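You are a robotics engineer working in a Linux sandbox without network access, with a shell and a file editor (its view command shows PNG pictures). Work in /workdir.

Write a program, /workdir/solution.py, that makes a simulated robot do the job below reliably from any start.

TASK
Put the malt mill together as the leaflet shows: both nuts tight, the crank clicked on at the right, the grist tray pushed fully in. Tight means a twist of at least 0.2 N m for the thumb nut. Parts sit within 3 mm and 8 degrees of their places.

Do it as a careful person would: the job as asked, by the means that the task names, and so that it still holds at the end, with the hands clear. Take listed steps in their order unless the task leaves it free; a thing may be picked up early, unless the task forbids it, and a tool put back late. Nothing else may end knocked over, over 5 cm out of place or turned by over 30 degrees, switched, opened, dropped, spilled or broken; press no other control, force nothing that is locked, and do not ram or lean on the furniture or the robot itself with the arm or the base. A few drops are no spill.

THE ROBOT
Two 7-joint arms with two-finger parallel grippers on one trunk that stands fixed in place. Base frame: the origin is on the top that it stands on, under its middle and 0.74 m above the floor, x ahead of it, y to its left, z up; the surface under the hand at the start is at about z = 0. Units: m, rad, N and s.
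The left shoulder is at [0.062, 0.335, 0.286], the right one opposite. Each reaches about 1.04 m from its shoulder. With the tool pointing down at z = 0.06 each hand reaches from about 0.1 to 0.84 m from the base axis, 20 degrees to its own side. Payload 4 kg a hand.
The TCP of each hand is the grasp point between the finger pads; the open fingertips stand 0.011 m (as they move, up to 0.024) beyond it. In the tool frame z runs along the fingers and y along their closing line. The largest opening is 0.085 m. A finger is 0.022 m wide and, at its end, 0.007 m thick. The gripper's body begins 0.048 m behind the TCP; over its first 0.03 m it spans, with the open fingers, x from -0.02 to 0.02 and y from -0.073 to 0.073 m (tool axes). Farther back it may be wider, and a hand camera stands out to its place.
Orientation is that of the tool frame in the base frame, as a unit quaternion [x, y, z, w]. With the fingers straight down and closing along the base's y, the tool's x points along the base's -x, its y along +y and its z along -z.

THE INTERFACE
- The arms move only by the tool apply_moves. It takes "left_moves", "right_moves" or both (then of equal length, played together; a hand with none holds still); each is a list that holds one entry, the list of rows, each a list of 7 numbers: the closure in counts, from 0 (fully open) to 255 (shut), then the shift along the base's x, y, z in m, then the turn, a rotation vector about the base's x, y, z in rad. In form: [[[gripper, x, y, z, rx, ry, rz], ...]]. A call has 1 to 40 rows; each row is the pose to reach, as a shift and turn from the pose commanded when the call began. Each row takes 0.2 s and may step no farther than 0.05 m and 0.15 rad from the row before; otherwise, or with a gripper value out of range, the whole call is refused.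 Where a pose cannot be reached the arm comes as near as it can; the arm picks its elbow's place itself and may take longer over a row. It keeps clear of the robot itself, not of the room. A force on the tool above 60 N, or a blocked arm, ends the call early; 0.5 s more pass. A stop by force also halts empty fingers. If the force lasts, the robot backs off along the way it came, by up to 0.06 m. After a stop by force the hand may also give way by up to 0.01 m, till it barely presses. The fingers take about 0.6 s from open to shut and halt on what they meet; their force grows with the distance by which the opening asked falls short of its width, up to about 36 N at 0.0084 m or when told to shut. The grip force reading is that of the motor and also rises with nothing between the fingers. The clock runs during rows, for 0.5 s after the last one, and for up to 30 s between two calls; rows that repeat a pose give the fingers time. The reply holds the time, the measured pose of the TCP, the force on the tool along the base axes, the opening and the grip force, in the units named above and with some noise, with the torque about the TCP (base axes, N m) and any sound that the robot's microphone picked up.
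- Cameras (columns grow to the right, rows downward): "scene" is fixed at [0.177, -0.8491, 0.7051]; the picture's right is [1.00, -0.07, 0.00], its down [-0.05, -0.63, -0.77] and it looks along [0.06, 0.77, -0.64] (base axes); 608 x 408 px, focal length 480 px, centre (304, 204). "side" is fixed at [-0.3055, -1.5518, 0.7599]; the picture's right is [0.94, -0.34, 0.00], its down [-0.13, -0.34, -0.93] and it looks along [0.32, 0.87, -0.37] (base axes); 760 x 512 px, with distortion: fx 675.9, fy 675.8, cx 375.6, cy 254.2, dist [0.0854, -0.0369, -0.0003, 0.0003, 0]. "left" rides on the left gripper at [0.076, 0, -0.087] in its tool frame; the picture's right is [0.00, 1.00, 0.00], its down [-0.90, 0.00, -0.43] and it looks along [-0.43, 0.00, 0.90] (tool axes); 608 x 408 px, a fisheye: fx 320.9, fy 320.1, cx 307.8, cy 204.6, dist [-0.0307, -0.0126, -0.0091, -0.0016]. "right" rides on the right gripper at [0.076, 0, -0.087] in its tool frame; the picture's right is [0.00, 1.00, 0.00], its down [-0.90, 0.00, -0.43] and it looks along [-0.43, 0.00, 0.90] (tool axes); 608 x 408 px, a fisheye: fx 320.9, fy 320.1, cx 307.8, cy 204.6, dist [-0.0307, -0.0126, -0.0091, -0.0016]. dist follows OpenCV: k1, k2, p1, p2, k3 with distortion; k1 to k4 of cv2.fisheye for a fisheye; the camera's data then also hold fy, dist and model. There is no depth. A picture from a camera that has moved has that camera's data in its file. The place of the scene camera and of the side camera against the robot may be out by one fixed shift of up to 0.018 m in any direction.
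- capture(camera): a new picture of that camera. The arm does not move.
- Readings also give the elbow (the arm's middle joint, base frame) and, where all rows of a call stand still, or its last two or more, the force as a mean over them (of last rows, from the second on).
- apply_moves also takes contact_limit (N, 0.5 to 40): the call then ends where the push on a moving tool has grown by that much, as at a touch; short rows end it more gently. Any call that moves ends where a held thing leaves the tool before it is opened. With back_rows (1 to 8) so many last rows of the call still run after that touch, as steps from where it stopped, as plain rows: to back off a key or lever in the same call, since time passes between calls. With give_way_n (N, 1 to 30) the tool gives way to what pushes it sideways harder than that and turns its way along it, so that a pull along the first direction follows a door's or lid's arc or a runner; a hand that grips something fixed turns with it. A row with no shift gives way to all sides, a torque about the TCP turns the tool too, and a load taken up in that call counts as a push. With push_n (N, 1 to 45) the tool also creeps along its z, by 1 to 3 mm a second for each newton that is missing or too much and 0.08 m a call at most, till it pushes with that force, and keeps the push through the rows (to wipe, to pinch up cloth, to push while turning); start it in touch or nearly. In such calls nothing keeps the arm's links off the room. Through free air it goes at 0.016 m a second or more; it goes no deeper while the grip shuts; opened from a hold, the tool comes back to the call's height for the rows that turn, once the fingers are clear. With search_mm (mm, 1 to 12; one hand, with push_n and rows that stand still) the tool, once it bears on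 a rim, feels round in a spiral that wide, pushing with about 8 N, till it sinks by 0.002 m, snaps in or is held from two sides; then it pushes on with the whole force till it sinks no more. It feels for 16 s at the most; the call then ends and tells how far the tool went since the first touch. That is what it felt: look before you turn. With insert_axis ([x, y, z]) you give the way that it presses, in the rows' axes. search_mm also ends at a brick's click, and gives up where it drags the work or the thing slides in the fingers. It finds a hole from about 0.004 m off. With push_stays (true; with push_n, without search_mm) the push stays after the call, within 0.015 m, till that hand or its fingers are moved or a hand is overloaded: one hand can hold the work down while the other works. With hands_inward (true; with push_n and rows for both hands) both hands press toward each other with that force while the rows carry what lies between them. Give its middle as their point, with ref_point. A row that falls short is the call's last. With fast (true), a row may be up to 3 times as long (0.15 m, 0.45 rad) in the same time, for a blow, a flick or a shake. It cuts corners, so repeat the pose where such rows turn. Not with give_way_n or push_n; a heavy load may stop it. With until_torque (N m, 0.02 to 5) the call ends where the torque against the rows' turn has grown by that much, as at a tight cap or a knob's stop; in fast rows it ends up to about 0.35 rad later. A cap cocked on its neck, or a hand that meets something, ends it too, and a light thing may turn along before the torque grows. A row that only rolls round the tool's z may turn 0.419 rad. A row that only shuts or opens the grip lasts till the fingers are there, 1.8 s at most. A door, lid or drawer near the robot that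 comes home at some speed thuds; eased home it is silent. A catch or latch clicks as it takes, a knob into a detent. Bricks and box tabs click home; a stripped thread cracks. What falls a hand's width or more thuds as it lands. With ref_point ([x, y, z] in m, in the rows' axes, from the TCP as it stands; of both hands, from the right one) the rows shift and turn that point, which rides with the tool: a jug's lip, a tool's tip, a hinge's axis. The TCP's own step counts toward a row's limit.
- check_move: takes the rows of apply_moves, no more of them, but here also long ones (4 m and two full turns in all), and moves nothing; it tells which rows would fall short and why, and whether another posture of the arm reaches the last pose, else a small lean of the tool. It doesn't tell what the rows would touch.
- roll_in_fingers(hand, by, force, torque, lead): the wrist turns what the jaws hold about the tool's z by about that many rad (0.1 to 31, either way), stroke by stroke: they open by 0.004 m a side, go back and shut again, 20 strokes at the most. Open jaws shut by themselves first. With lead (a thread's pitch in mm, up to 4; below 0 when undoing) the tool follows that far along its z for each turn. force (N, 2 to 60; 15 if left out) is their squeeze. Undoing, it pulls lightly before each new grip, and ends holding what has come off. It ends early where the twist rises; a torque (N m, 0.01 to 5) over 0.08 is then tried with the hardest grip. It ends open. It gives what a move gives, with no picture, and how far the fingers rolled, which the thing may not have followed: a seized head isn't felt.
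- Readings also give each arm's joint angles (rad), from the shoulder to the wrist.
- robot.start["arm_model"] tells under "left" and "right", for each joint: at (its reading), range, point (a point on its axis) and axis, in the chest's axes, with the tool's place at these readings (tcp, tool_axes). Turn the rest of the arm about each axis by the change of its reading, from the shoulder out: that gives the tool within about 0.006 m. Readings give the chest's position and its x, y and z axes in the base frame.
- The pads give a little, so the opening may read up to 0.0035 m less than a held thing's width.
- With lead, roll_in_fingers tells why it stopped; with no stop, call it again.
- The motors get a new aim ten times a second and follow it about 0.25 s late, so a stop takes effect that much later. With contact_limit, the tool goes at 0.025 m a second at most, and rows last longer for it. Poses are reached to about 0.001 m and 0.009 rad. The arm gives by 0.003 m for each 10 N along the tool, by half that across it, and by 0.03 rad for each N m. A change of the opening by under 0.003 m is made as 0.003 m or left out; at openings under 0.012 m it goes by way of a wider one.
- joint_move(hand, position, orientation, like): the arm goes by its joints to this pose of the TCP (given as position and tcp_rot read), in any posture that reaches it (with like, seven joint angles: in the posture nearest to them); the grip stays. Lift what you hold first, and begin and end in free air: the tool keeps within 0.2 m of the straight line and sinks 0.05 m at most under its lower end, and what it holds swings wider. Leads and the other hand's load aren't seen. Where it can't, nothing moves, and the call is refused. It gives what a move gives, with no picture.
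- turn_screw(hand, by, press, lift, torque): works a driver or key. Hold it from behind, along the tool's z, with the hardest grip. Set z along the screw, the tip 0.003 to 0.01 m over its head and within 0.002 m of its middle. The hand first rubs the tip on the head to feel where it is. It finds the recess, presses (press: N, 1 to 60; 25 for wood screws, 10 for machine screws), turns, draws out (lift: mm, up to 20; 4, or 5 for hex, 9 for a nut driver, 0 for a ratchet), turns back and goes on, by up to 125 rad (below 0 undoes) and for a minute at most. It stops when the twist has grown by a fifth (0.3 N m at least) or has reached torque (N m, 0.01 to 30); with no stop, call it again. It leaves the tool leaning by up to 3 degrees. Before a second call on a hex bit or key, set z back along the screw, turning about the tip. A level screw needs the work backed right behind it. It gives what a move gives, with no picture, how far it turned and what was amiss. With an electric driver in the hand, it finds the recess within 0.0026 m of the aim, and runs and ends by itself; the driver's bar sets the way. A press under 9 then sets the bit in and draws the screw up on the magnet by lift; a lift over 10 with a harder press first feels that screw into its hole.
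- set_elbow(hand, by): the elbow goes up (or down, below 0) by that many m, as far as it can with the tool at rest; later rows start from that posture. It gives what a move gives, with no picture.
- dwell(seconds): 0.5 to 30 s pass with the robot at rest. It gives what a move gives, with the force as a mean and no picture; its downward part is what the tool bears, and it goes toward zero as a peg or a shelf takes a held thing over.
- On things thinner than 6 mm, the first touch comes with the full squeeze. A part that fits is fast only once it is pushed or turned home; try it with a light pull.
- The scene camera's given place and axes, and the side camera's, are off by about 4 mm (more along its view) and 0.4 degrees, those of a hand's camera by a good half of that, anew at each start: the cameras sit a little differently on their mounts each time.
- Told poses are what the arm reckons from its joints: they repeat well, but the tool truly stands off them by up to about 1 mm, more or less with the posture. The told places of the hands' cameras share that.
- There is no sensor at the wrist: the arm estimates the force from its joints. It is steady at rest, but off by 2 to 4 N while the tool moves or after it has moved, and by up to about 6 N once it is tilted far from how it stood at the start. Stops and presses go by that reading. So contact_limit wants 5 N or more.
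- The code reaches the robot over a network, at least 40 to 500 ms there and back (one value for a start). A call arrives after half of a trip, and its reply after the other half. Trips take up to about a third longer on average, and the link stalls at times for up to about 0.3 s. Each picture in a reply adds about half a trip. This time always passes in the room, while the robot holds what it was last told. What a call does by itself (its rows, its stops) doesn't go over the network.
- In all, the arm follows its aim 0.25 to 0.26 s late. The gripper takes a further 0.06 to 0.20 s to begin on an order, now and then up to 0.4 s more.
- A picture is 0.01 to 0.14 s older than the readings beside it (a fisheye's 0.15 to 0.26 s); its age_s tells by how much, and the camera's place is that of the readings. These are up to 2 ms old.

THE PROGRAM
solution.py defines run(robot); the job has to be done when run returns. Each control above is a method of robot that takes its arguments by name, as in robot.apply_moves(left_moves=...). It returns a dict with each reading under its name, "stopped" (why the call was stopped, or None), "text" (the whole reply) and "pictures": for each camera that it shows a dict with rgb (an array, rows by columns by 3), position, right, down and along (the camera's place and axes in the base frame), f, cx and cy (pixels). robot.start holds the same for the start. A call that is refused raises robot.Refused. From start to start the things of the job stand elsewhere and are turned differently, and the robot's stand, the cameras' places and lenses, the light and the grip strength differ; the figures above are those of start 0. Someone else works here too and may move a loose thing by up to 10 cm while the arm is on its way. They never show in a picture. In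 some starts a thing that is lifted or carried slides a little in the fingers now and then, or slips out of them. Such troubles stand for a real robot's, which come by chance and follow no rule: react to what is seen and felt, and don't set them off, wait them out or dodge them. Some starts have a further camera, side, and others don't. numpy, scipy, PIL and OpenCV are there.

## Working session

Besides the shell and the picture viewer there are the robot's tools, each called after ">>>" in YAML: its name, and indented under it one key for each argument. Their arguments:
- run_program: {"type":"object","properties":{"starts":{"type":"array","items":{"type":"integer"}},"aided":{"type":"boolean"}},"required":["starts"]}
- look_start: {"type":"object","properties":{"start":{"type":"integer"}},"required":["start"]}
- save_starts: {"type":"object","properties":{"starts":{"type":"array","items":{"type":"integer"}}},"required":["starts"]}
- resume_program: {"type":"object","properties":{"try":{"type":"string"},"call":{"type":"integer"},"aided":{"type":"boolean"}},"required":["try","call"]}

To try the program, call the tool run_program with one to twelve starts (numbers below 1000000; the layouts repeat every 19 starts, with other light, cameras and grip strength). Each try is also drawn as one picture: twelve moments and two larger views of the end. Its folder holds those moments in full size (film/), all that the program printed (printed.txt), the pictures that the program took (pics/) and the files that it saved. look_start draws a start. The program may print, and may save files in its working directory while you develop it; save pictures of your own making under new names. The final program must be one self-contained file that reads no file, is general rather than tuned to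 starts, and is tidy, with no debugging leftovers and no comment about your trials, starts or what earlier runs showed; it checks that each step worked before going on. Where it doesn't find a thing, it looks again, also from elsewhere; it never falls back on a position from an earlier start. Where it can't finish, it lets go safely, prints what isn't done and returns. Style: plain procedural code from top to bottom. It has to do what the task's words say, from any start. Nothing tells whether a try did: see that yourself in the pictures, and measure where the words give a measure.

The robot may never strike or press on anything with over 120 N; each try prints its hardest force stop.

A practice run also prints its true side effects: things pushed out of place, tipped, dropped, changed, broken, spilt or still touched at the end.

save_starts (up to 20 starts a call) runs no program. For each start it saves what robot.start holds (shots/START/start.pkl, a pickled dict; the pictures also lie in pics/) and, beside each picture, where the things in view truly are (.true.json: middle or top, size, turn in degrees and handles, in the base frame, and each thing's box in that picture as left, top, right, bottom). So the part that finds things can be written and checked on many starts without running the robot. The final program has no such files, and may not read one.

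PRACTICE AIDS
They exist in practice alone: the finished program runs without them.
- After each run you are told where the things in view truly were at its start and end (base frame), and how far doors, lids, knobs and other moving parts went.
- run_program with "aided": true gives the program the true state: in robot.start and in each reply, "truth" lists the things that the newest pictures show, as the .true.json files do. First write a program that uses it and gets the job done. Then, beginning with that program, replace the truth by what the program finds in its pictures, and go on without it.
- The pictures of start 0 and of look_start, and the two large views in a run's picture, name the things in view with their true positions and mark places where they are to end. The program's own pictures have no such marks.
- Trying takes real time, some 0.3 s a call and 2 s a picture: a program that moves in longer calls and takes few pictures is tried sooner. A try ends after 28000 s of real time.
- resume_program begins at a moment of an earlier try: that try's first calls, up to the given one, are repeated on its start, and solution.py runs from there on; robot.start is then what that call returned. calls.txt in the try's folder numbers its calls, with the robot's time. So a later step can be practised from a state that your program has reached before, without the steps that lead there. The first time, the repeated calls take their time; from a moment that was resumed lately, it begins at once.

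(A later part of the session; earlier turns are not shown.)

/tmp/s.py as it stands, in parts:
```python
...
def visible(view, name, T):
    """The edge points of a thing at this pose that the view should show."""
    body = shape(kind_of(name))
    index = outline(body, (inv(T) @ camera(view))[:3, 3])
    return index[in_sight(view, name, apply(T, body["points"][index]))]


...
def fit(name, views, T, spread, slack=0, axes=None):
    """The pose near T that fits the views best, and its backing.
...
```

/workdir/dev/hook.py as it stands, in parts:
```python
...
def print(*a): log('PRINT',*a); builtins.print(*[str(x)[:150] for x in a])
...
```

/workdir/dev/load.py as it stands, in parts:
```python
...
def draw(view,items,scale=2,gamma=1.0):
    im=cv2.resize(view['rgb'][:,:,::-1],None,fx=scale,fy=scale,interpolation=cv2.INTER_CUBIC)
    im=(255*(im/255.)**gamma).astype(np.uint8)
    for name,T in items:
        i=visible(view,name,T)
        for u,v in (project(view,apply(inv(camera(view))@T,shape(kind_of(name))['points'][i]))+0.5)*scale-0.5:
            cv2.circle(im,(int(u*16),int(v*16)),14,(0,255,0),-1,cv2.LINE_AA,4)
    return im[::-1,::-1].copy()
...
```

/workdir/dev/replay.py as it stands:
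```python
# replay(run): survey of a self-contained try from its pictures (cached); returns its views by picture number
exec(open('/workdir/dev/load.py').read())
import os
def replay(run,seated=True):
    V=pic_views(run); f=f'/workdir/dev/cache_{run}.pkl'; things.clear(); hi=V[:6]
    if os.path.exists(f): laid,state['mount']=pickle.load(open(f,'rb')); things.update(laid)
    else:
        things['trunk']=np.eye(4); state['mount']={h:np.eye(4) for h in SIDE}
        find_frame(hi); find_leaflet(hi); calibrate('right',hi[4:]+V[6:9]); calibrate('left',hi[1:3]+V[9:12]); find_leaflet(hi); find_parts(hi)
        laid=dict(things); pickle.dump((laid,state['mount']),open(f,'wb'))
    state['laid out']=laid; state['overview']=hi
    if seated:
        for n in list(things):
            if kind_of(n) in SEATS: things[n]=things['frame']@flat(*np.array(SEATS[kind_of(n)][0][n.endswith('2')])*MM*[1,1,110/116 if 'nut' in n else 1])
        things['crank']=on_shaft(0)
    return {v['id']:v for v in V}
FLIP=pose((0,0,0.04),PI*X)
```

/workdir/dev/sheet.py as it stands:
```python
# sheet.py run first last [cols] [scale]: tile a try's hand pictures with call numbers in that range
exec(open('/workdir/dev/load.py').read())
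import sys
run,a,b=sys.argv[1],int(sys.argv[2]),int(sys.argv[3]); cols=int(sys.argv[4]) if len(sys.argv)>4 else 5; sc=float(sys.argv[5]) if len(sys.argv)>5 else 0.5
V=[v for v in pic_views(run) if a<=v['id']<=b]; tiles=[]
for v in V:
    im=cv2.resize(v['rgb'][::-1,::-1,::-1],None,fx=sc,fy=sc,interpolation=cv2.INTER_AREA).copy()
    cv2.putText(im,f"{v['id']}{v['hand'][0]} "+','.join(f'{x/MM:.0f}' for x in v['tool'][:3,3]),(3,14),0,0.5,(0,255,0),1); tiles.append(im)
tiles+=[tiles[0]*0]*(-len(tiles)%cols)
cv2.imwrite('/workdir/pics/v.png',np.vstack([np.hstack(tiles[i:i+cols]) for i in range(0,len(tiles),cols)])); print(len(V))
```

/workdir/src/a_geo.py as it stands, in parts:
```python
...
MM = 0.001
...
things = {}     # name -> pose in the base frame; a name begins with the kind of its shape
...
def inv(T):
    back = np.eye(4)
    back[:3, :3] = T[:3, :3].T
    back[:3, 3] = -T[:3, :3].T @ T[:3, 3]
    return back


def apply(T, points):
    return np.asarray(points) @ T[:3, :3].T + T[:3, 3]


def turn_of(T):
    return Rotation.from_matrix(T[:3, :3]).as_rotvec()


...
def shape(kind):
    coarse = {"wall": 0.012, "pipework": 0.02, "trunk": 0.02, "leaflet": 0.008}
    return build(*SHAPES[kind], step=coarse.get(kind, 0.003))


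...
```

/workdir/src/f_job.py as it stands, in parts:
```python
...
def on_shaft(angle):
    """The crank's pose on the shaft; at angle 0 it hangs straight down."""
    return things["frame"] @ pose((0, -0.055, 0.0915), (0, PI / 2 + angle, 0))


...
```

View /workdir/pics/end049.png

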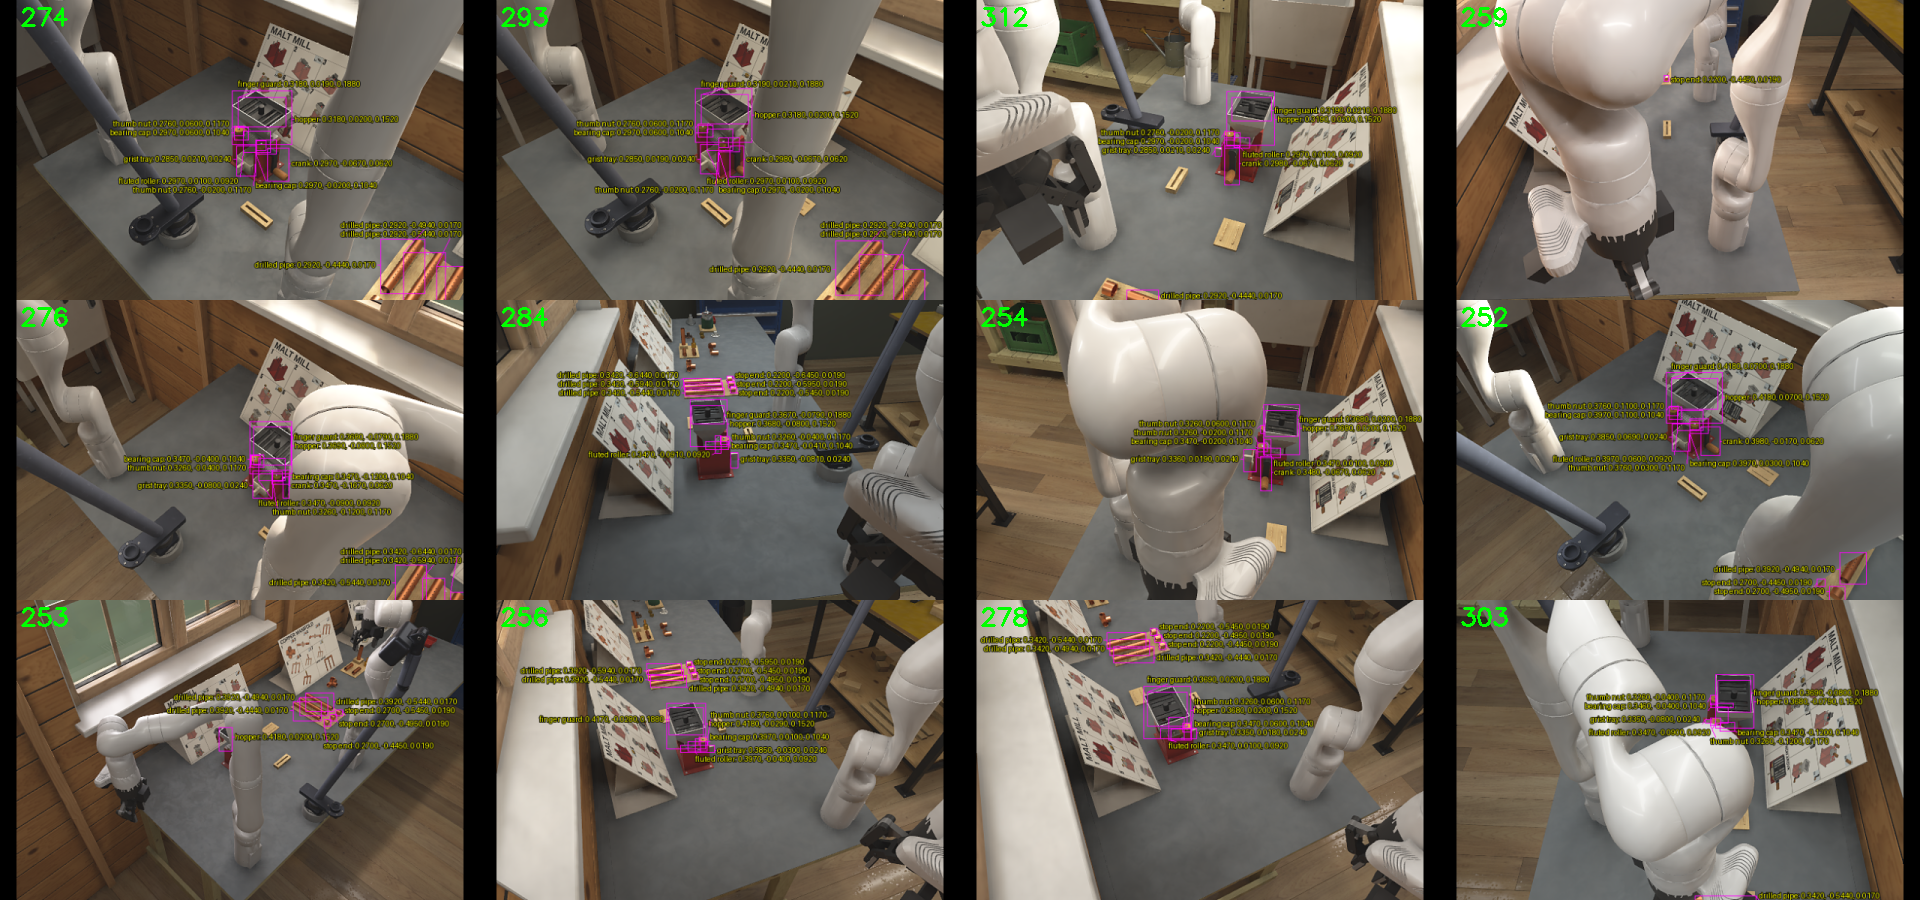

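>>> run_program:
  starts: [285,267,287,269,270,258,260,261,262,282,264,273]

```text
start 285: the program ran to its end; ended at 820 s after 405 calls; force stops 0; side effects: none; picture: runs/050_start285/film.png
truly, at the start (base frame, m): fluted roller middle [0.446, -0.291, 0.023], turned 180.0 degrees; crush plate middle [0.265, -0.16, 0.032], turned -90.0 degrees; bearing cap middle [0.197, -0.031, 0.006], turned -168.0 degrees; bearing cap middle [0.251, 0.018, 0.006], turned 22.0 degrees; hopper middle [0.47, 0.31, 0.042], turned 47.0 degrees; finger guard middle [0.159, 0.21, 0.014], turned -167.0 degrees; grist tray middle [0.298, -0.414, 0.02], turned -94.0 degrees; thumb nut middle [0.271, 0.09, 0.007], turned 48.0 degrees; thumb nut middle [0.381, 0.106, 0.007], turned 142.0 degrees; crank middle [0.431, -0.155, 0.011], turned 18.0 degrees; leaflet middle [0.593, 0.008, 0.133], turned -89.0 degrees
truly, at the end (base frame, m): fluted roller middle [0.397, -0.041, 0.092], turned 180.0 degrees; crush plate middle [0.418, -0.03, 0.096], turned -90.0 degrees; bearing cap middle [0.397, -0.07, 0.104], turned -90.0 degrees; bearing cap middle [0.397, 0.009, 0.104], turned 90.0 degrees; hopper middle [0.418, -0.03, 0.152], turned 90.0 degrees; finger guard middle [0.418, -0.03, 0.188], turned 90.0 degrees; grist tray middle [0.385, -0.03, 0.024], turned -90.0 degrees; thumb nut middle [0.376, -0.07, 0.117], turned 3.0 degrees; thumb nut middle [0.376, 0.01, 0.117], turned 93.0 degrees; crank middle [0.396, -0.117, 0.062], turned 180.0 degrees; stop end middle [0.27, -0.595, 0.019], turned -90.0 degrees; stop end middle [0.27, -0.545, 0.019], turned -90.0 degrees; stop end middle [0.27, -0.495, 0.019], turned -90.0 degrees; drilled pipe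 middle [0.392, -0.594, 0.017], turned -90.0 degrees; drilled pipe middle [0.392, -0.544, 0.017], turned -90.0 degrees; drilled pipe middle [0.392, -0.494, 0.017], turned -90.0 degrees
The mill is put together.

start 267: the program ran to its end; ended at 1246 s after 566 calls; force stops 0; side effects: none; picture: runs/050_start267/film.png
truly, at the start (base frame, m): fluted roller middle [0.446, -0.191, 0.023], turned 180.0 degrees; crush plate middle [0.265, -0.06, 0.032], turned -90.0 degrees; bearing cap middle [0.196, -0.03, 0.006], turned 91.0 degrees; bearing cap middle [0.374, 0.226, 0.006], turned -82.0 degrees; hopper middle [0.357, 0.406, 0.042], turned -50.0 degrees; finger guard middle [0.083, 0.179, 0.014], turned 36.0 degrees; grist tray middle [0.375, -0.203, 0.02], turned 5.0 degrees; thumb nut middle [0.311, 0.236, 0.007], turned 88.0 degrees; thumb nut middle [0.266, 0.05, 0.007], turned 137.0 degrees; crank middle [0.243, -0.161, 0.011], turned 9.0 degrees; leaflet middle [0.602, 0.117, 0.133], turned -96.0 degrees; drilled pipe middle [0.392, -0.394, 0.017], turned -90.0 degrees
truly, at the end (base frame, m): fluted roller middle [0.397, 0.06, 0.092], turned 180.0 degrees; crush plate middle [0.418, 0.07, 0.096], turned -90.0 degrees; bearing cap middle [0.397, 0.03, 0.104], turned 90.0 degrees; bearing cap middle [0.397, 0.11, 0.104], turned -90.0 degrees; hopper middle [0.418, 0.07, 0.152], turned -90.0 degrees; finger guard middle [0.418, 0.07, 0.188], turned -91.0 degrees; grist tray middle [0.385, 0.07, 0.024], turned -90.0 degrees; thumb nut middle [0.376, 0.11, 0.117], turned 56.0 degrees; thumb nut middle [0.376, 0.03, 0.117], turned -121.0 degrees; crank middle [0.398, -0.017, 0.062], turned 0.0 degrees; stop end middle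 [0.27, -0.495, 0.019], turned -90.0 degrees; stop end middle [0.27, -0.445, 0.019], turned -90.0 degrees; drilled pipe middle [0.392, -0.494, 0.017], turned -90.0 degrees; four-way tee middle [0.431, -0.67, 0.022], turned -90.0 degrees; stop end middle [0.27, -0.395, 0.019], turned -90.0 degrees; drilled pipe middle [0.392, -0.444, 0.017], turned -90.0 degrees
plate: it slipped out of the fingers
nut 1: it slipped out of the fingers
guard: it slipped out of the fingers
tray: the fingers did not close on it as they should
The mill is put together.

start 287: the program ran to its end; ended at 978 s after 475 calls; force stops 0; side effects: none; picture: runs/050_start287/film.png
truly, at the start (base frame, m): fluted roller middle [0.446, -0.241, 0.023], turned 180.0 degrees; crush plate middle [0.265, -0.11, 0.032], turned -90.0 degrees; bearing cap middle [0.201, 0.318, 0.006], turned -90.0 degrees; bearing cap middle [0.246, -0.013, 0.006], turned 35.0 degrees; hopper middle [0.558, 0.267, 0.042], turned -107.0 degrees; finger guard middle [0.401, 0.287, 0.014], turned -4.0 degrees; grist tray middle [0.275, -0.331, 0.02], turned -65.0 degrees; thumb nut middle [0.31, 0.153, 0.007], turned 130.0 degrees; thumb nut middle [0.455, 0.136, 0.007], turned -57.0 degrees; crank middle [0.36, -0.165, 0.011], turned -15.0 degrees; leaflet middle [0.626, -0.048, 0.133], turned -93.0 degrees
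truly, at the end (base frame, m): fluted roller middle [0.397, 0.01, 0.092], turned -180.0 degrees; crush plate middle [0.418, 0.02, 0.096], turned -90.0 degrees; bearing cap middle [0.397, 0.06, 0.104], turned -90.0 degrees; bearing cap middle [0.397, -0.02, 0.104], turned -90.0 degrees; hopper middle [0.418, 0.021, 0.152], turned 90.0 degrees; finger guard middle [0.418, 0.02, 0.188], turned -90.0 degrees; grist tray middle [0.385, 0.02, 0.024], turned -90.0 degrees; thumb nut middle [0.376, 0.06, 0.117], turned 87.0 degrees; thumb nut middle [0.376, -0.02, 0.117], turned -104.0 degrees; crank middle [0.397, -0.067, 0.062], turned 0.0 degrees; stop end middle [0.27, -0.545, 0.019], turned -90.0 degrees; stop end middle [0.27, -0.495, 0.019], turned -90.0 degrees; drilled pipe middle [0.392, -0.544, 0.017], turned -90.0 degrees; stop end middle [0.27, -0.445, 0.019], turned -90.0 degrees; drilled pipe middle [0.392, -0.494, 0.017], turned -90.0 degrees; drilled pipe middle [0.392, -0.444, 0.017], turned -90.0 degrees
plate: it slipped out of the fingers
nut 2: the fingers did not close on it as they should
The mill is put together.

start 269: the program ran to its end; ended at 936 s after 414 calls; force stops 0; side effects: none; picture: runs/050_start269/film.png
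truly, at the start (base frame, m): fluted roller middle [0.446, -0.191, 0.023], turned 180.0 degrees; crush plate middle [0.265, -0.06, 0.032], turned -90.0 degrees; bearing cap middle [0.238, 0.262, 0.006], turned 134.0 degrees; bearing cap middle [0.37, 0.183, 0.006], turned -63.0 degrees; hopper middle [0.154, 0.153, 0.042], turned 96.0 degrees; finger guard middle [0.343, 0.421, 0.014], turned -50.0 degrees; grist tray middle [0.359, -0.278, 0.02], turned 9.0 degrees; thumb nut middle [0.454, 0.288, 0.007], turned 103.0 degrees; thumb nut middle [0.395, 0.26, 0.007], turned 33.0 degrees; crank middle [0.183, -0.058, 0.011], turned -34.0 degrees; leaflet middle [0.601, 0.015, 0.133], turned -91.0 degrees; drilled pipe middle [0.392, -0.394, 0.017], turned -90.0 degrees; stop end middle [0.27, -0.395, 0.019], turned -90.0 degrees
truly, at the end (base frame, m): fluted roller middle [0.397, 0.06, 0.092], turned 180.0 degrees; crush plate middle [0.418, 0.069, 0.096], turned 90.0 degrees; bearing cap middle [0.397, 0.03, 0.104], turned 90.0 degrees; bearing cap middle [0.397, 0.11, 0.104], turned 90.0 degrees; hopper middle [0.418, 0.07, 0.152], turned 90.0 degrees; finger guard middle [0.418, 0.07, 0.188], turned -89.0 degrees; grist tray middle [0.385, 0.071, 0.024], turned -90.0 degrees; thumb nut middle [0.376, 0.03, 0.117], turned 42.0 degrees; thumb nut middle [0.376, 0.11, 0.117], turned -153.0 degrees; crank middle [0.395, -0.017, 0.062], turned 180.0 degrees; stop end middle [0.27, -0.495, 0.019], turned -90.0 degrees; stop end middle [0.27, -0.445, 0.019], turned -90.0 degrees; drilled pipe middle [0.392, -0.494, 0.017], turned -90.0 degrees; four-way tee middle [0.431, -0.67, 0.022], turned -90.0 degrees; stop end middle [0.27, -0.395, 0.019], turned -90.0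 degrees; drilled pipe middle [0.392, -0.444, 0.017], turned -90.0 degrees
guard: the fingers did not close on it as they should
The mill is put together.

start 270: the program ran to its end; ended at 880 s after 429 calls; force stops 0; side effects: none; picture: runs/050_start270/film.png
truly, at the start (base frame, m): fluted roller middle [0.446, -0.191, 0.023], turned 180.0 degrees; crush plate middle [0.265, -0.06, 0.032], turned -90.0 degrees; bearing cap middle [0.558, 0.366, 0.006], turned -8.0 degrees; bearing cap middle [0.36, -0.038, 0.006], turned 75.0 degrees; hopper middle [0.309, 0.163, 0.042], turned -170.0 degrees; finger guard middle [0.186, 0.432, 0.014], turned -76.0 degrees; grist tray middle [0.119, -0.121, 0.02], turned -175.0 degrees; thumb nut middle [0.215, 0.259, 0.007], turned -90.0 degrees; thumb nut middle [0.157, 0.159, 0.007], turned -87.0 degrees; crank middle [0.34, -0.164, 0.011], turned -22.0 degrees; leaflet middle [0.628, -0.009, 0.133], turned -88.0 degrees; drilled pipe middle [0.392, -0.394, 0.017], turned -90.0 degrees
truly, at the end (base frame, m): fluted roller middle [0.397, 0.06, 0.092], turned 180.0 degrees; crush plate middle [0.418, 0.07, 0.096], turned -90.0 degrees; bearing cap middle [0.397, 0.03, 0.104], turned -90.0 degrees; bearing cap middle [0.397, 0.11, 0.104], turned 90.0 degrees; hopper middle [0.418, 0.07, 0.152], turned -90.0 degrees; finger guard middle [0.417, 0.071, 0.188], turned -90.0 degrees; grist tray middle [0.385, 0.071, 0.024], turned -90.0 degrees; thumb nut middle [0.376, 0.11, 0.117], turned -135.0 degrees; thumb nut middle [0.376, 0.03, 0.117], turned 17.0 degrees; crank middle [0.398, -0.017, 0.062], turned 0.0 degrees; stop end middle [0.27, -0.495, 0.019], turned -90.0 degrees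; stop end middle [0.27, -0.445, 0.019], turned -90.0 degrees; drilled pipe middle [0.392, -0.494, 0.017], turned -90.0 degrees; four-way tee middle [0.432, -0.67, 0.022], turned -90.0 degrees; stop end middle [0.27, -0.395, 0.019], turned -90.0 degrees; drilled pipe middle [0.392, -0.444, 0.017], turned -90.0 degrees
roller: it slipped out of the fingers
The mill is put together.

start 258: the program ran to its end; ended at 862 s after 379 calls; force stops 0; side effects: none; picture: runs/050_start258/film.png
truly, at the start (base frame, m): fluted roller middle [0.446, -0.291, 0.023], turned 180.0 degrees; crush plate middle [0.265, -0.16, 0.032], turned -90.0 degrees; bearing cap middle [0.266, -0.073, 0.006], turned 22.0 degrees; bearing cap middle [0.269, 0.329, 0.006], turned 95.0 degrees; hopper middle [0.544, 0.323, 0.042], turned -121.0 degrees; finger guard middle [0.298, 0.159, 0.014], turned -79.0 degrees; grist tray middle [0.328, -0.327, 0.02], turned 90.0 degrees; thumb nut middle [0.145, 0.135, 0.007], turned -45.0 degrees; thumb nut middle [0.144, -0.012, 0.007], turned 174.0 degrees; crank middle [0.355, -0.144, 0.011], turned 20.0 degrees; leaflet middle [0.613, -0.055, 0.133], turned -91.0 degrees; drilled pipe middle [0.392, -0.494, 0.017], turned -90.0 degrees; stop end middle [0.27, -0.495, 0.019], turned -90.0 degrees
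truly, at the end (base frame, m): fluted roller middle [0.397, -0.04, 0.092], turned -180.0 degrees; crush plate middle [0.418, -0.03, 0.096], turned -90.0 degrees; bearing cap middle [0.397, 0.01, 0.104], turned 90.0 degrees; bearing cap middle [0.397, -0.07, 0.104], turned -90.0 degrees; hopper middle [0.418, -0.029, 0.152], turned 90.0 degrees; finger guard middle [0.418, -0.029, 0.188], turned -90.0 degrees; grist tray middle [0.385, -0.029, 0.024], turned -90.0 degrees; thumb nut middle [0.376, 0.01, 0.117], turned 57.0 degrees; thumb nut middle [0.376, -0.07, 0.117], turned -85.0 degrees; crank middle [0.397, -0.117, 0.062], turned 0.0 degrees; stop end middle [0.27, -0.595, 0.019], turned -90.0 degrees; stop end middle [0.27, -0.545, 0.019], turned -90.0 degrees; stop end middle [0.27, -0.495, 0.019], turned -90.0 degrees; drilled pipe middle [0.392, -0.594, 0.017], turned -90.0 degrees; drilled pipe middle [0.392, -0.544, 0.017], turned -90.0 degrees; drilled pipe middle [0.392, -0.494, 0.017], turned -90.0 degrees
The mill is put together.

start 260: the program ran to its end; ended at 954 s after 434 calls; force stops 0; side effects: none; picture: runs/050_start260/film.png
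truly, at the start (base frame, m): fluted roller middle [0.446, -0.291, 0.023], turned 180.0 degrees; crush plate middle [0.265, -0.16, 0.032], turned -90.0 degrees; bearing cap middle [0.293, 0.076, 0.006], turned 155.0 degrees; bearing cap middle [0.143, -0.015, 0.006], turned -150.0 degrees; hopper middle [0.433, 0.32, 0.042], turned 111.0 degrees; finger guard middle [0.165, 0.217, 0.014], turned 165.0 degrees; grist tray middle [0.321, -0.404, 0.02], turned -175.0 degrees; thumb nut middle [0.325, 0.166, 0.007], turned -10.0 degrees; thumb nut middle [0.43, 0.098, 0.007], turned 105.0 degrees; crank middle [0.233, -0.274, 0.011], turned 31.0 degrees; leaflet middle [0.622, 0.036, 0.133], turned -88.0 degrees; drilled pipe middle [0.392, -0.494, 0.017], turned -90.0 degrees; drilled pipe middle [0.392, -0.544, 0.017], turned -90.0 degrees
truly, at the end (base frame, m): fluted roller middle [0.397, -0.04, 0.092], turned 180.0 degrees; crush plate middle [0.418, -0.031, 0.096], turned -90.0 degrees; bearing cap middle [0.398, 0.01, 0.104], turned -90.0 degrees; bearing cap middle [0.397, -0.07, 0.104], turned 90.0 degrees; hopper middle [0.418, -0.03, 0.152], turned -90.0 degrees; finger guard middle [0.417, -0.03, 0.188], turned 90.0 degrees; grist tray middle [0.385, -0.03, 0.024], turned -90.0 degrees; thumb nut middle [0.376, -0.07, 0.117], turned -54.0 degrees; thumb nut middle [0.376, 0.01, 0.117], turned 63.0 degrees; crank middle [0.397, -0.117, 0.062], turned 0.0 degrees; stop end middle [0.27, -0.595, 0.019], turned -90.0 degrees; stop end middle [0.27, -0.545, 0.019], turned -90.0 degrees; stop end middle [0.27, -0.495, 0.019], turned -90.0 degrees; drilled pipe middle [0.392, -0.594, 0.017], turned -90.0 degrees; drilled pipe middle [0.392, -0.544, 0.017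], turned -90.0 degrees; drilled pipe middle [0.392, -0.494, 0.017], turned -90.0 degrees
The mill is put together.

start 261: the program ran to its end; ended at 969 s after 409 calls; force stops 0; side effects: none; picture: runs/050_start261/film.png
truly, at the start (base frame, m): fluted roller middle [0.446, -0.191, 0.023], turned 180.0 degrees; crush plate middle [0.265, -0.06, 0.032], turned -90.0 degrees; bearing cap middle [0.275, 0.093, 0.006], turned 23.0 degrees; bearing cap middle [0.443, -0.067, 0.006], turned -149.0 degrees; hopper middle [0.544, 0.43, 0.042], turned 8.0 degrees; finger guard middle [0.118, 0.158, 0.014], turned -162.0 degrees; grist tray middle [0.247, -0.301, 0.02], turned 147.0 degrees; thumb nut middle [0.321, 0.282, 0.007], turned 83.0 degrees; thumb nut middle [0.347, 0.209, 0.007], turned -58.0 degrees; crank middle [0.324, -0.162, 0.011], turned 17.0 degrees; leaflet middle [0.626, 0.052, 0.133], turned -92.0 degrees; drilled pipe middle [0.392, -0.394, 0.017], turned -90.0 degrees
truly, at the end (base frame, m): fluted roller middle [0.397, 0.06, 0.092], turned -180.0 degrees; crush plate middle [0.418, 0.07, 0.096], turned 90.0 degrees; bearing cap middle [0.397, 0.11, 0.104], turned 90.0 degrees; bearing cap middle [0.397, 0.03, 0.104], turned 90.0 degrees; hopper middle [0.418, 0.07, 0.152], turned -90.0 degrees; finger guard middle [0.418, 0.07, 0.188], turned -90.0 degrees; grist tray middle [0.385, 0.07, 0.024], turned -90.0 degrees; thumb nut middle [0.376, 0.11, 0.117], turned 39.0 degrees; thumb nut middle [0.376, 0.03, 0.117], turned -102.0 degrees; crank middle [0.398, -0.017, 0.062], turned 0.0 degrees; stop end middle [0.27, -0.495, 0.019], turned -90.0 degrees; stop end middle [0.27, -0.445, 0.019], turned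 -90.0 degrees; drilled pipe middle [0.392, -0.494, 0.017], turned -90.0 degrees; four-way tee middle [0.432, -0.67, 0.022], turned -90.0 degrees; stop end middle [0.27, -0.395, 0.019], turned -90.0 degrees; drilled pipe middle [0.392, -0.444, 0.017], turned -90.0 degrees
guard: the fingers did not close on it as they should
The mill is put together.

start 262: the program ran to its end; ended at 1030 s after 484 calls; force stops 0; side effects: none; picture: runs/050_start262/film.png
truly, at the start (base frame, m): fluted roller middle [0.446, -0.191, 0.023], turned 180.0 degrees; crush plate middle [0.265, -0.06, 0.032], turned -90.0 degrees; bearing cap middle [0.288, 0.092, 0.006], turned 1.0 degrees; bearing cap middle [0.346, 0.184, 0.006], turned 110.0 degrees; hopper middle [0.489, 0.426, 0.042], turned 31.0 degrees; finger guard middle [0.313, 0.342, 0.014], turned 20.0 degrees; grist tray middle [0.267, -0.223, 0.02], turned -132.0 degrees; thumb nut middle [0.173, 0.253, 0.007], turned 86.0 degrees; thumb nut middle [0.123, 0.141, 0.007], turned 27.0 degrees; crank middle [0.36, -0.111, 0.011], turned 4.0 degrees; leaflet middle [0.587, 0.105, 0.133], turned -94.0 degrees
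truly, at the end (base frame, m): fluted roller middle [0.397, 0.06, 0.092], turned 180.0 degrees; crush plate middle [0.418, 0.07, 0.096], turned -90.0 degrees; bearing cap middle [0.397, 0.03, 0.104], turned 90.0 degrees; bearing cap middle [0.397, 0.109, 0.104], turned -90.0 degrees; hopper middle [0.418, 0.07, 0.152], turned -90.0 degrees; finger guard middle [0.418, 0.07, 0.188], turned -90.0 degrees; grist tray middle [0.385, 0.07, 0.024], turned -90.0 degrees; thumb nut middle [0.376, 0.11, 0.117], turned 43.0 degrees; thumb nut middle [0.376, 0.03, 0.117], turned -14.0 degrees; crank middle [0.4, -0.017, 0.062], turned 0.0 degrees; stop end middle [0.27, -0.495, 0.019], turned -90.0 degrees; stop end middle [0.27, -0.445, 0.019], turned -90.0 degrees; drilled pipe middle [0.392, -0.494, 0.017], turned -90.0 degrees; four-way tee middle [0.431, -0.67, 0.022], turned -90.0 degrees; stop end middle [0.27, -0.395, 0.019], turned -90.0 degrees; drilled pipe middle [0.392, -0.444, 0.017], turned -90.0 degrees
cap 2: it slipped out of the fingers
tray: it slipped out of the fingers
The mill is put together.

start 282: the program ran to its end; ended at 862 s after 399 calls; force stops 0; side effects: none; picture: runs/050_start282/film.png
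truly, at the start (base frame, m): fluted roller middle [0.446, -0.291, 0.023], turned 180.0 degrees; crush plate middle [0.265, -0.16, 0.032], turned -90.0 degrees; bearing cap middle [0.484, 0.178, 0.006], turned 84.0 degrees; bearing cap middle [0.231, -0.084, 0.006], turned 4.0 degrees; hopper middle [0.339, 0.288, 0.042], turned -4.0 degrees; finger guard middle [0.203, 0.104, 0.014], turned -7.0 degrees; grist tray middle [0.203, -0.382, 0.02], turned -85.0 degrees; thumb nut middle [0.277, 0.022, 0.007], turned -57.0 degrees; thumb nut middle [0.302, -0.037, 0.007], turned 0.0 degrees; crank middle [0.297, -0.273, 0.011], turned 5.0 degrees; leaflet middle [0.591, -0.118, 0.133], turned -87.0 degrees
truly, at the end (base frame, m): fluted roller middle [0.397, -0.04, 0.092], turned -180.0 degrees; crush plate middle [0.418, -0.03, 0.096], turned -90.0 degrees; bearing cap middle [0.397, -0.07, 0.104], turned 90.0 degrees; bearing cap middle [0.398, 0.01, 0.104], turned 90.0 degrees; hopper middle [0.418, -0.029, 0.152], turned -89.0 degrees; finger guard middle [0.418, -0.029, 0.188], turned -89.0 degrees; grist tray middle [0.385, -0.029, 0.024], turned -91.0 degrees; thumb nut middle [0.376, -0.07, 0.117], turned -104.0 degrees; thumb nut middle [0.376, 0.01, 0.117], turned -2.0 degrees; crank middle [0.398, -0.117, 0.062], turned 0.0 degrees; stop end middle [0.27, -0.595, 0.019], turned -90.0 degrees; stop end middle [0.27, -0.545, 0.019], turned -90.0 degrees; stop end middle [0.27, -0.495, 0.019], turned -90.0 degrees; drilled pipe middle [0.392, -0.594, 0.017], turned -90.0 degrees; drilled pipe middle [0.392, -0.544, 0.017], turned -90.0 degrees; drilled pipe middle [0.392, -0.494, 0.017], turned -90.0 degrees
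The mill is put together.

start 264: the program ran to its end; ended at 874 s after 391 calls; force stops 0; side effects: none; picture: runs/050_start264/film.png
truly, at the start (base frame, m): fluted roller middle [0.446, -0.291, 0.023], turned 180.0 degrees; crush plate middle [0.265, -0.16, 0.032], turned -90.0 degrees; bearing cap middle [0.258, 0.04, 0.006], turned -18.0 degrees; bearing cap middle [0.412, -0.168, 0.006], turned -8.0 degrees; hopper middle [0.515, 0.263, 0.042], turned 129.0 degrees; finger guard middle [0.178, 0.164, 0.014], turned 160.0 degrees; grist tray middle [0.273, -0.396, 0.02], turned 127.0 degrees; thumb nut middle [0.224, -0.025, 0.007], turned -38.0 degrees; thumb nut middle [0.357, 0.074, 0.007], turned 9.0 degrees; crank middle [0.182, -0.23, 0.011], turned 34.0 degrees; leaflet middle [0.612, -0.043, 0.133], turned -90.0 degrees; drilled pipe middle [0.392, -0.494, 0.017], turned -90.0 degrees; stop end middle [0.27, -0.495, 0.019], turned -90.0 degrees; drilled pipe middle [0.392, -0.544, 0.017], turned -90.0 degrees; stop end middle [0.27, -0.545, 0.019], turned -90.0 degrees; drilled pipe middle [0.392, -0.594, 0.017], turned -90.0 degrees
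truly, at the end (base frame, m): fluted roller middle [0.397, -0.04, 0.092], turned 180.0 degrees; crush plate middle [0.418, -0.03, 0.096], turned -90.0 degrees; bearing cap middle [0.397, -0.07, 0.104], turned 90.0 degrees; bearing cap middle [0.397, 0.01, 0.104], turned -90.0 degrees; hopper middle [0.418, -0.03, 0.152], turned -90.0 degrees; finger guard middle [0.419, -0.029, 0.188], turned 90.0 degrees; grist tray middle [0.385, -0.03, 0.024], turned -90.0 degrees; thumb nut middle [0.376, -0.07, 0.117], turned 64.0 degrees; thumb nut middle [0.376, 0.01, 0.117], turned 175.0 degrees; crank middle [0.398, -0.117, 0.062], turned 0.0 degrees; stop end middle [0.27, -0.595, 0.019], turned -90.0 degrees; stop end middle [0.27, -0.545, 0.019], turned -90.0 degrees; stop end middle [0.27, -0.495, 0.019], turned -90.0 degrees; drilled pipe middle [0.392, -0.594, 0.017], turned -90.0 degrees; drilled pipe middle [0.392, -0.544, 0.017], turned -90.0 degrees; drilled pipe middle [0.392, -0.494, 0.017], turned -90.0 degrees
The mill is put together.

start 273: the program ran to its end; ended at 1329 s after 610 calls; force stops 0; side effects: none; picture: runs/050_start273/film.png
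truly, at the start (base frame, m): fluted roller middle [0.396, -0.241, 0.023], turned 180.0 degrees; crush plate middle [0.215, -0.11, 0.032], turned -90.0 degrees; bearing cap middle [0.161, 0.303, 0.006], turned -96.0 degrees; bearing cap middle [0.271, 0.142, 0.006], turned -167.0 degrees; hopper middle [0.491, 0.362, 0.042], turned -39.0 degrees; finger guard middle [0.159, 0.027, 0.014], turned -111.0 degrees; grist tray middle [0.174, -0.34, 0.02], turned -175.0 degrees; thumb nut middle [0.415, 0.131, 0.007], turned 142.0 degrees; thumb nut middle [0.339, 0.145, 0.007], turned -142.0 degrees; crank middle [0.313, -0.105, 0.011], turned 36.0 degrees; leaflet middle [0.578, 0.016, 0.133], turned -89.0 degrees
truly, at the end (base frame, m): fluted roller middle [0.347, 0.01, 0.092], turned 180.0 degrees; crush plate middle [0.368, 0.019, 0.096], turned -90.0 degrees; bearing cap middle [0.347, 0.06, 0.104], turned 90.0 degrees; bearing cap middle [0.347, -0.02, 0.104], turned -90.0 degrees; hopper middle [0.368, 0.02, 0.152], turned -90.0 degrees; finger guard middle [0.369, 0.02, 0.188], turned -90.0 degrees; grist tray middle [0.335, 0.019, 0.024], turned -90.0 degrees; thumb nut middle [0.326, 0.06, 0.117], turned -1.0 degrees; thumb nut middle [0.326, -0.02, 0.117], turned 174.0 degrees; crank middle [0.347, -0.067, 0.062], turned 179.0 degrees; stop end middle [0.22, -0.545, 0.019], turned -90.0 degrees; drilled pipe middle [0.342, -0.544, 0.017], turned -90.0 degrees; stop end middle [0.22, -0.495, 0.019], turned -90.0 degrees; drilled pipe middle [0.342, -0.494, 0.017], turned -90.0 degrees; stop end middle [0.22, -0.445, 0.019], turned -90.0 degrees; drilled pipe middle [0.342, -0.444, 0.017], turned -90.0 degrees
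plate: it slipped out of the fingers
cap 1: it slipped out of the fingers
cap 1: it slipped out of the fingers
cap 2: the fingers did not close on it as they should
The mill is put together.
```

```bash
cd /workdir; cat > /tmp/t40.py <<'EOF'
exec(open('/workdir/dev/replay.py').read())
import sys
tiles=[]
for run in sys.argv[1:]:
    V=replay(run); F=things['frame']; out=[]
    for i,v in V.items():
        p=(inv(F)@v['tool'])[:3,3]
        if v['hand']=='right' and abs(p[0])<0.01 and abs(p[1]+0.16)<0.01 and abs(p[2]-0.168)<0.008:
            T,b=max((fit('crank',[v],on_shaft(a),[MM,2*MM,MM,0,0.1,0],6,on_shaft(0)) for a in np.linspace(-1.8,1.8,37)),key=lambda f:f[1])
            out.append((i,round(float(turn_of(inv(on_shaft(0))@T)[1]),3),round(float(b),2)))
            if run==sys.argv[1]: tiles.append(draw(v,[('crank',T)],scale=2)[150:650,450:800])
    print(run,F[:2,3].round(4),out,flush=True)
cv2.imwrite('/workdir/pics/v.png',np.hstack(tiles))
EOF
python3 /tmp/t40.py 050_start262 050_start269 050_start285 050_start261
```

```text
050_start262 [0.3973 0.0687] [(415, 0.184, 0.46), (425, 0.067, 0.41), (435, -0.077, 0.44), (446, -0.047, 0.43)]
050_start269 [0.397  0.0706] [(430, 0.035, 0.37)]
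050_start285 [ 0.3965 -0.0299] [(367, 0.101, 0.41), (378, 0.096, 0.42), (388, 0.097, 0.41), (398, 0.031, 0.38)]
050_start261 [0.3957 0.0694] [(412, 0.162, 0.42), (422, -0.039, 0.41)]
```

View /workdir/pics/v.png

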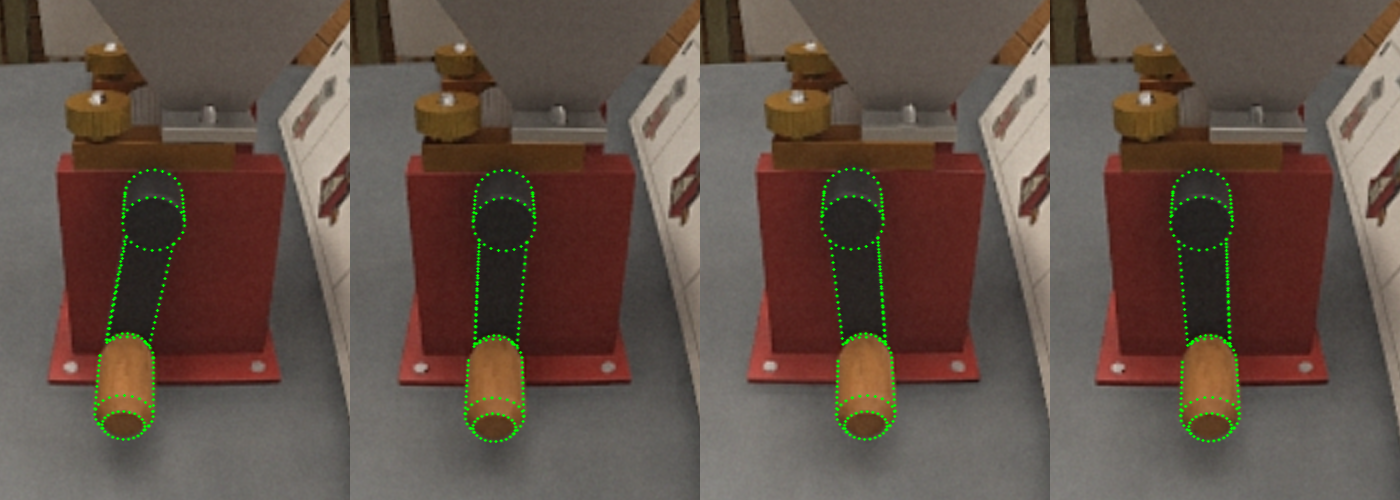

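```bash
cd /workdir; cat > /tmp/t41.py <<'EOF'
exec(open('/workdir/dev/replay.py').read())
import sys
for run,first in (('050_start262',446),('050_start269',430),('050_start285',398),('050_start261',422)):
    V=replay(run); F=things['frame']; b=shape('crank'); mid=(b['low']+b['high'])/2; tiles=[]
    print(run,F[:2,3].round(4))
    for i,v in V.items():
        if i<first: continue
        if len(visible(v,'crank',on_shaft(0)))<20: continue
        Ff,bf=fit('frame',[v],F,[1.2*MM,1.2*MM,0.5*MM,0,0,0.004],6)
        T,bk=max((fit('crank',[v],on_shaft(a),[MM,2*MM,MM,0,0.1,0],6,on_shaft(0)) for a in np.linspace(-0.2,0.2,9)),key=lambda f:f[1])
        print('  ',i,v['hand'],v['tool'][:3,3].round(3),'angle',round(float(turn_of(inv(on_shaft(0))@T)[1]),3),'b',round(float(bk),2),'hub',((T-on_shaft(0))[:3,3]/MM).round(1),'mid',apply(T,mid).round(4),'frame shift',((Ff-F)[:3,3]/MM).round(1),round(float(bf),2),flush=True)
EOF
python3 /tmp/t41.py
```

```text
050_start262 [0.3973 0.0687]
   446 right [ 0.396 -0.091  0.167] angle -0.047 b 0.44 hub [-2.4 -0.9 -0.5] mid [ 0.3963 -0.0185  0.0612] frame shift [-2.6  0.  -0.9] 0.57
   456 left [ 0.215 -0.179  0.127] angle -0.046 b 0.53 hub [-0.2 -0.6 -0.1] mid [ 0.3985 -0.0182  0.0615] frame shift [-0.9 -0.4 -0.2] 0.64
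   475 left [ 0.251 -0.03   0.36 ] angle -0.048 b 0.43 hub [-0.2 -0.6 -0.1] mid [ 0.3985 -0.0181  0.0615] frame shift [-0.4 -0.2 -0.1] 0.53
   485 right [ 0.419 -0.15   0.36 ] angle -0.006 b 0.45 hub [ 0.1 -0.8  0. ] mid [ 0.3975 -0.0184  0.0616] frame shift [-2.1  0.5  0. ] 0.59
   488 right [0.25  0.029 0.36 ] angle -0.043 b 0.54 hub [-1.2  0.1 -0.4] mid [ 0.3974 -0.0175  0.0612] frame shift [-2.   0.4 -0. ] 0.57
   491 right [ 0.275 -0.215  0.15 ] angle -0.056 b 0.41 hub [-1.3  1.  -1.1] mid [ 0.3976 -0.0166  0.0605] frame shift [-2.3  0.9 -0.3] 0.67
   498 right [ 0.275 -0.214  0.15 ] angle -0.049 b 0.44 hub [-2.  -0.2 -1.2] mid [ 0.3967 -0.0178  0.0605] frame shift [-2.7 -0.8 -0.8] 0.65
   507 left [ 0.216 -0.165  0.126] angle -0.045 b 0.52 hub [-0.2 -0.5  0.2] mid [ 0.3985 -0.0181  0.0619] frame shift [-0.6 -0.1 -0.1] 0.6
   528 left [0.279 0.07  0.08 ] angle -0.121 b 0.56 hub [ 0.1 -0.5  0.2] mid [ 0.401 -0.018  0.062] frame shift [-0.2  0.4  0. ] 0.47
   531 left [0.419 0.068 0.27 ] angle -0.161 b 0.59 hub [ 0.6 -2.   0.3] mid [ 0.4027 -0.0196  0.0623] frame shift [-0.1 -0.4  0. ] 0.5
050_start269 [0.397  0.0706]
   430 right [ 0.398 -0.089  0.168] angle 0.034 b 0.38 hub [ 0.3  0.2 -0.2] mid [ 0.3964 -0.0155  0.0614] frame shift [ 1.1  0.4 -0.3] 0.52
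   434 right [ 0.371 -0.342  0.127] angle -0.008 b 0.38 hub [ 0. -0. -0.] mid [ 0.3974 -0.0157  0.0616] frame shift [0.9 0.5 0.2] 0.63
   456 right [0.279 0.071 0.08 ] angle 0.036 b 0.53 hub [ 0.3 -0.1  0.4] mid [ 0.3964 -0.0158  0.062 ] frame shift [ 1.2 -0.2  0.1] 0.47
   459 right [0.419 0.071 0.271] angle 0.04 b 0.51 hub [0.5 0.2 0.1] mid [ 0.3964 -0.0155  0.0617] frame shift [ 0.7 -0.1  0.1] 0.45
050_start285 [ 0.3965 -0.0299]
   398 right [ 0.397 -0.189  0.169] angle 0.031 b 0.38 hub [ 1.8 -1.2 -0.7] mid [ 0.3972 -0.1174  0.0609] frame shift [ 1.8 -0.4 -0.8] 0.54
   423 right [0.173 0.077 0.126] angle 0.02 b 0.66 hub [ 0.4 -0.   0.6] mid [ 0.3961 -0.1162  0.0622] frame shift [ 1.4 -0.1  0.3] 0.58
   443 right [ 0.279 -0.03   0.08 ] angle 0.008 b 0.53 hub [ 0.4 -0.8  0.7] mid [ 0.3965 -0.117   0.0623] frame shift [ 1.9 -0.4  0.1] 0.46
   446 right [ 0.419 -0.031  0.27 ] angle 0.005 b 0.46 hub [ 0.5 -0.9  0.2] mid [ 0.3967 -0.1171  0.0618] frame shift [ 2.1 -0.7 -0. ] 0.45
050_start261 [0.3957 0.0694]
   422 right [ 0.395 -0.089  0.168] angle -0.039 b 0.41 hub [-0.3  1.1  0.3] mid [ 0.3965 -0.0158  0.0619] frame shift [-0.   2.  -0.3] 0.56
   451 left [0.277 0.069 0.08 ] angle -0.034 b 0.51 hub [0.3 0.1 0.3] mid [ 0.3969 -0.0168  0.0619] frame shift [0.1 0.3 0.1] 0.44
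   454 left [0.417 0.069 0.27 ] angle -0.014 b 0.5 hub [ 1.  -0.   0.2] mid [ 0.397  -0.0169  0.0618] frame shift [ 0.1 -0.4 -0.2] 0.51
```

```bash
cd /workdir; python3 dev/sheet.py 050_start262 446 540 5 0.62; tail -42 runs/050_start262/calls.txt | tr '\n' ';'
```

```text
15
443 943.4 s apply_moves;444 943.6 s capture;445 944.0 s check_move;446 948.5 s apply_moves;447 948.6 s capture;448 961.1 s apply_moves;449 962.2 s apply_moves;450 963.7 s joint_move;451 964.8 s apply_moves;452 965.0 s check_move;453 965.8 s check_move;454 972.5 s apply_moves;455 976.0 s apply_moves;456 976.1 s capture;457 977.7 s apply_moves;458 979.4 s apply_moves;459 982.3 s apply_moves;460 983.5 s apply_moves;461 985.2 s apply_moves;462 988.9 s apply_moves;463 989.0 s capture;464 990.4 s apply_moves;465 991.5 s apply_moves;466 992.5 s apply_moves;467 996.8 s apply_moves;468 998.7 s apply_moves;469 999.9 s apply_moves;470 1001.8 s apply_moves;471 1003.1 s apply_moves;472 1006.6 s apply_moves;473 1009.9 s apply_moves;474 1011.8 s apply_moves;475 1013.3 s apply_moves;476 1013.5 s capture;477 1013.9 s check_move;478 1017.5 s apply_moves;479 1017.7 s capture;480 1023.5 s apply_moves;481 1026.0 s apply_moves;482 1027.0 s apply_moves;483 1028.4 s joint_move;484 1029.4 s apply_moves;
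```

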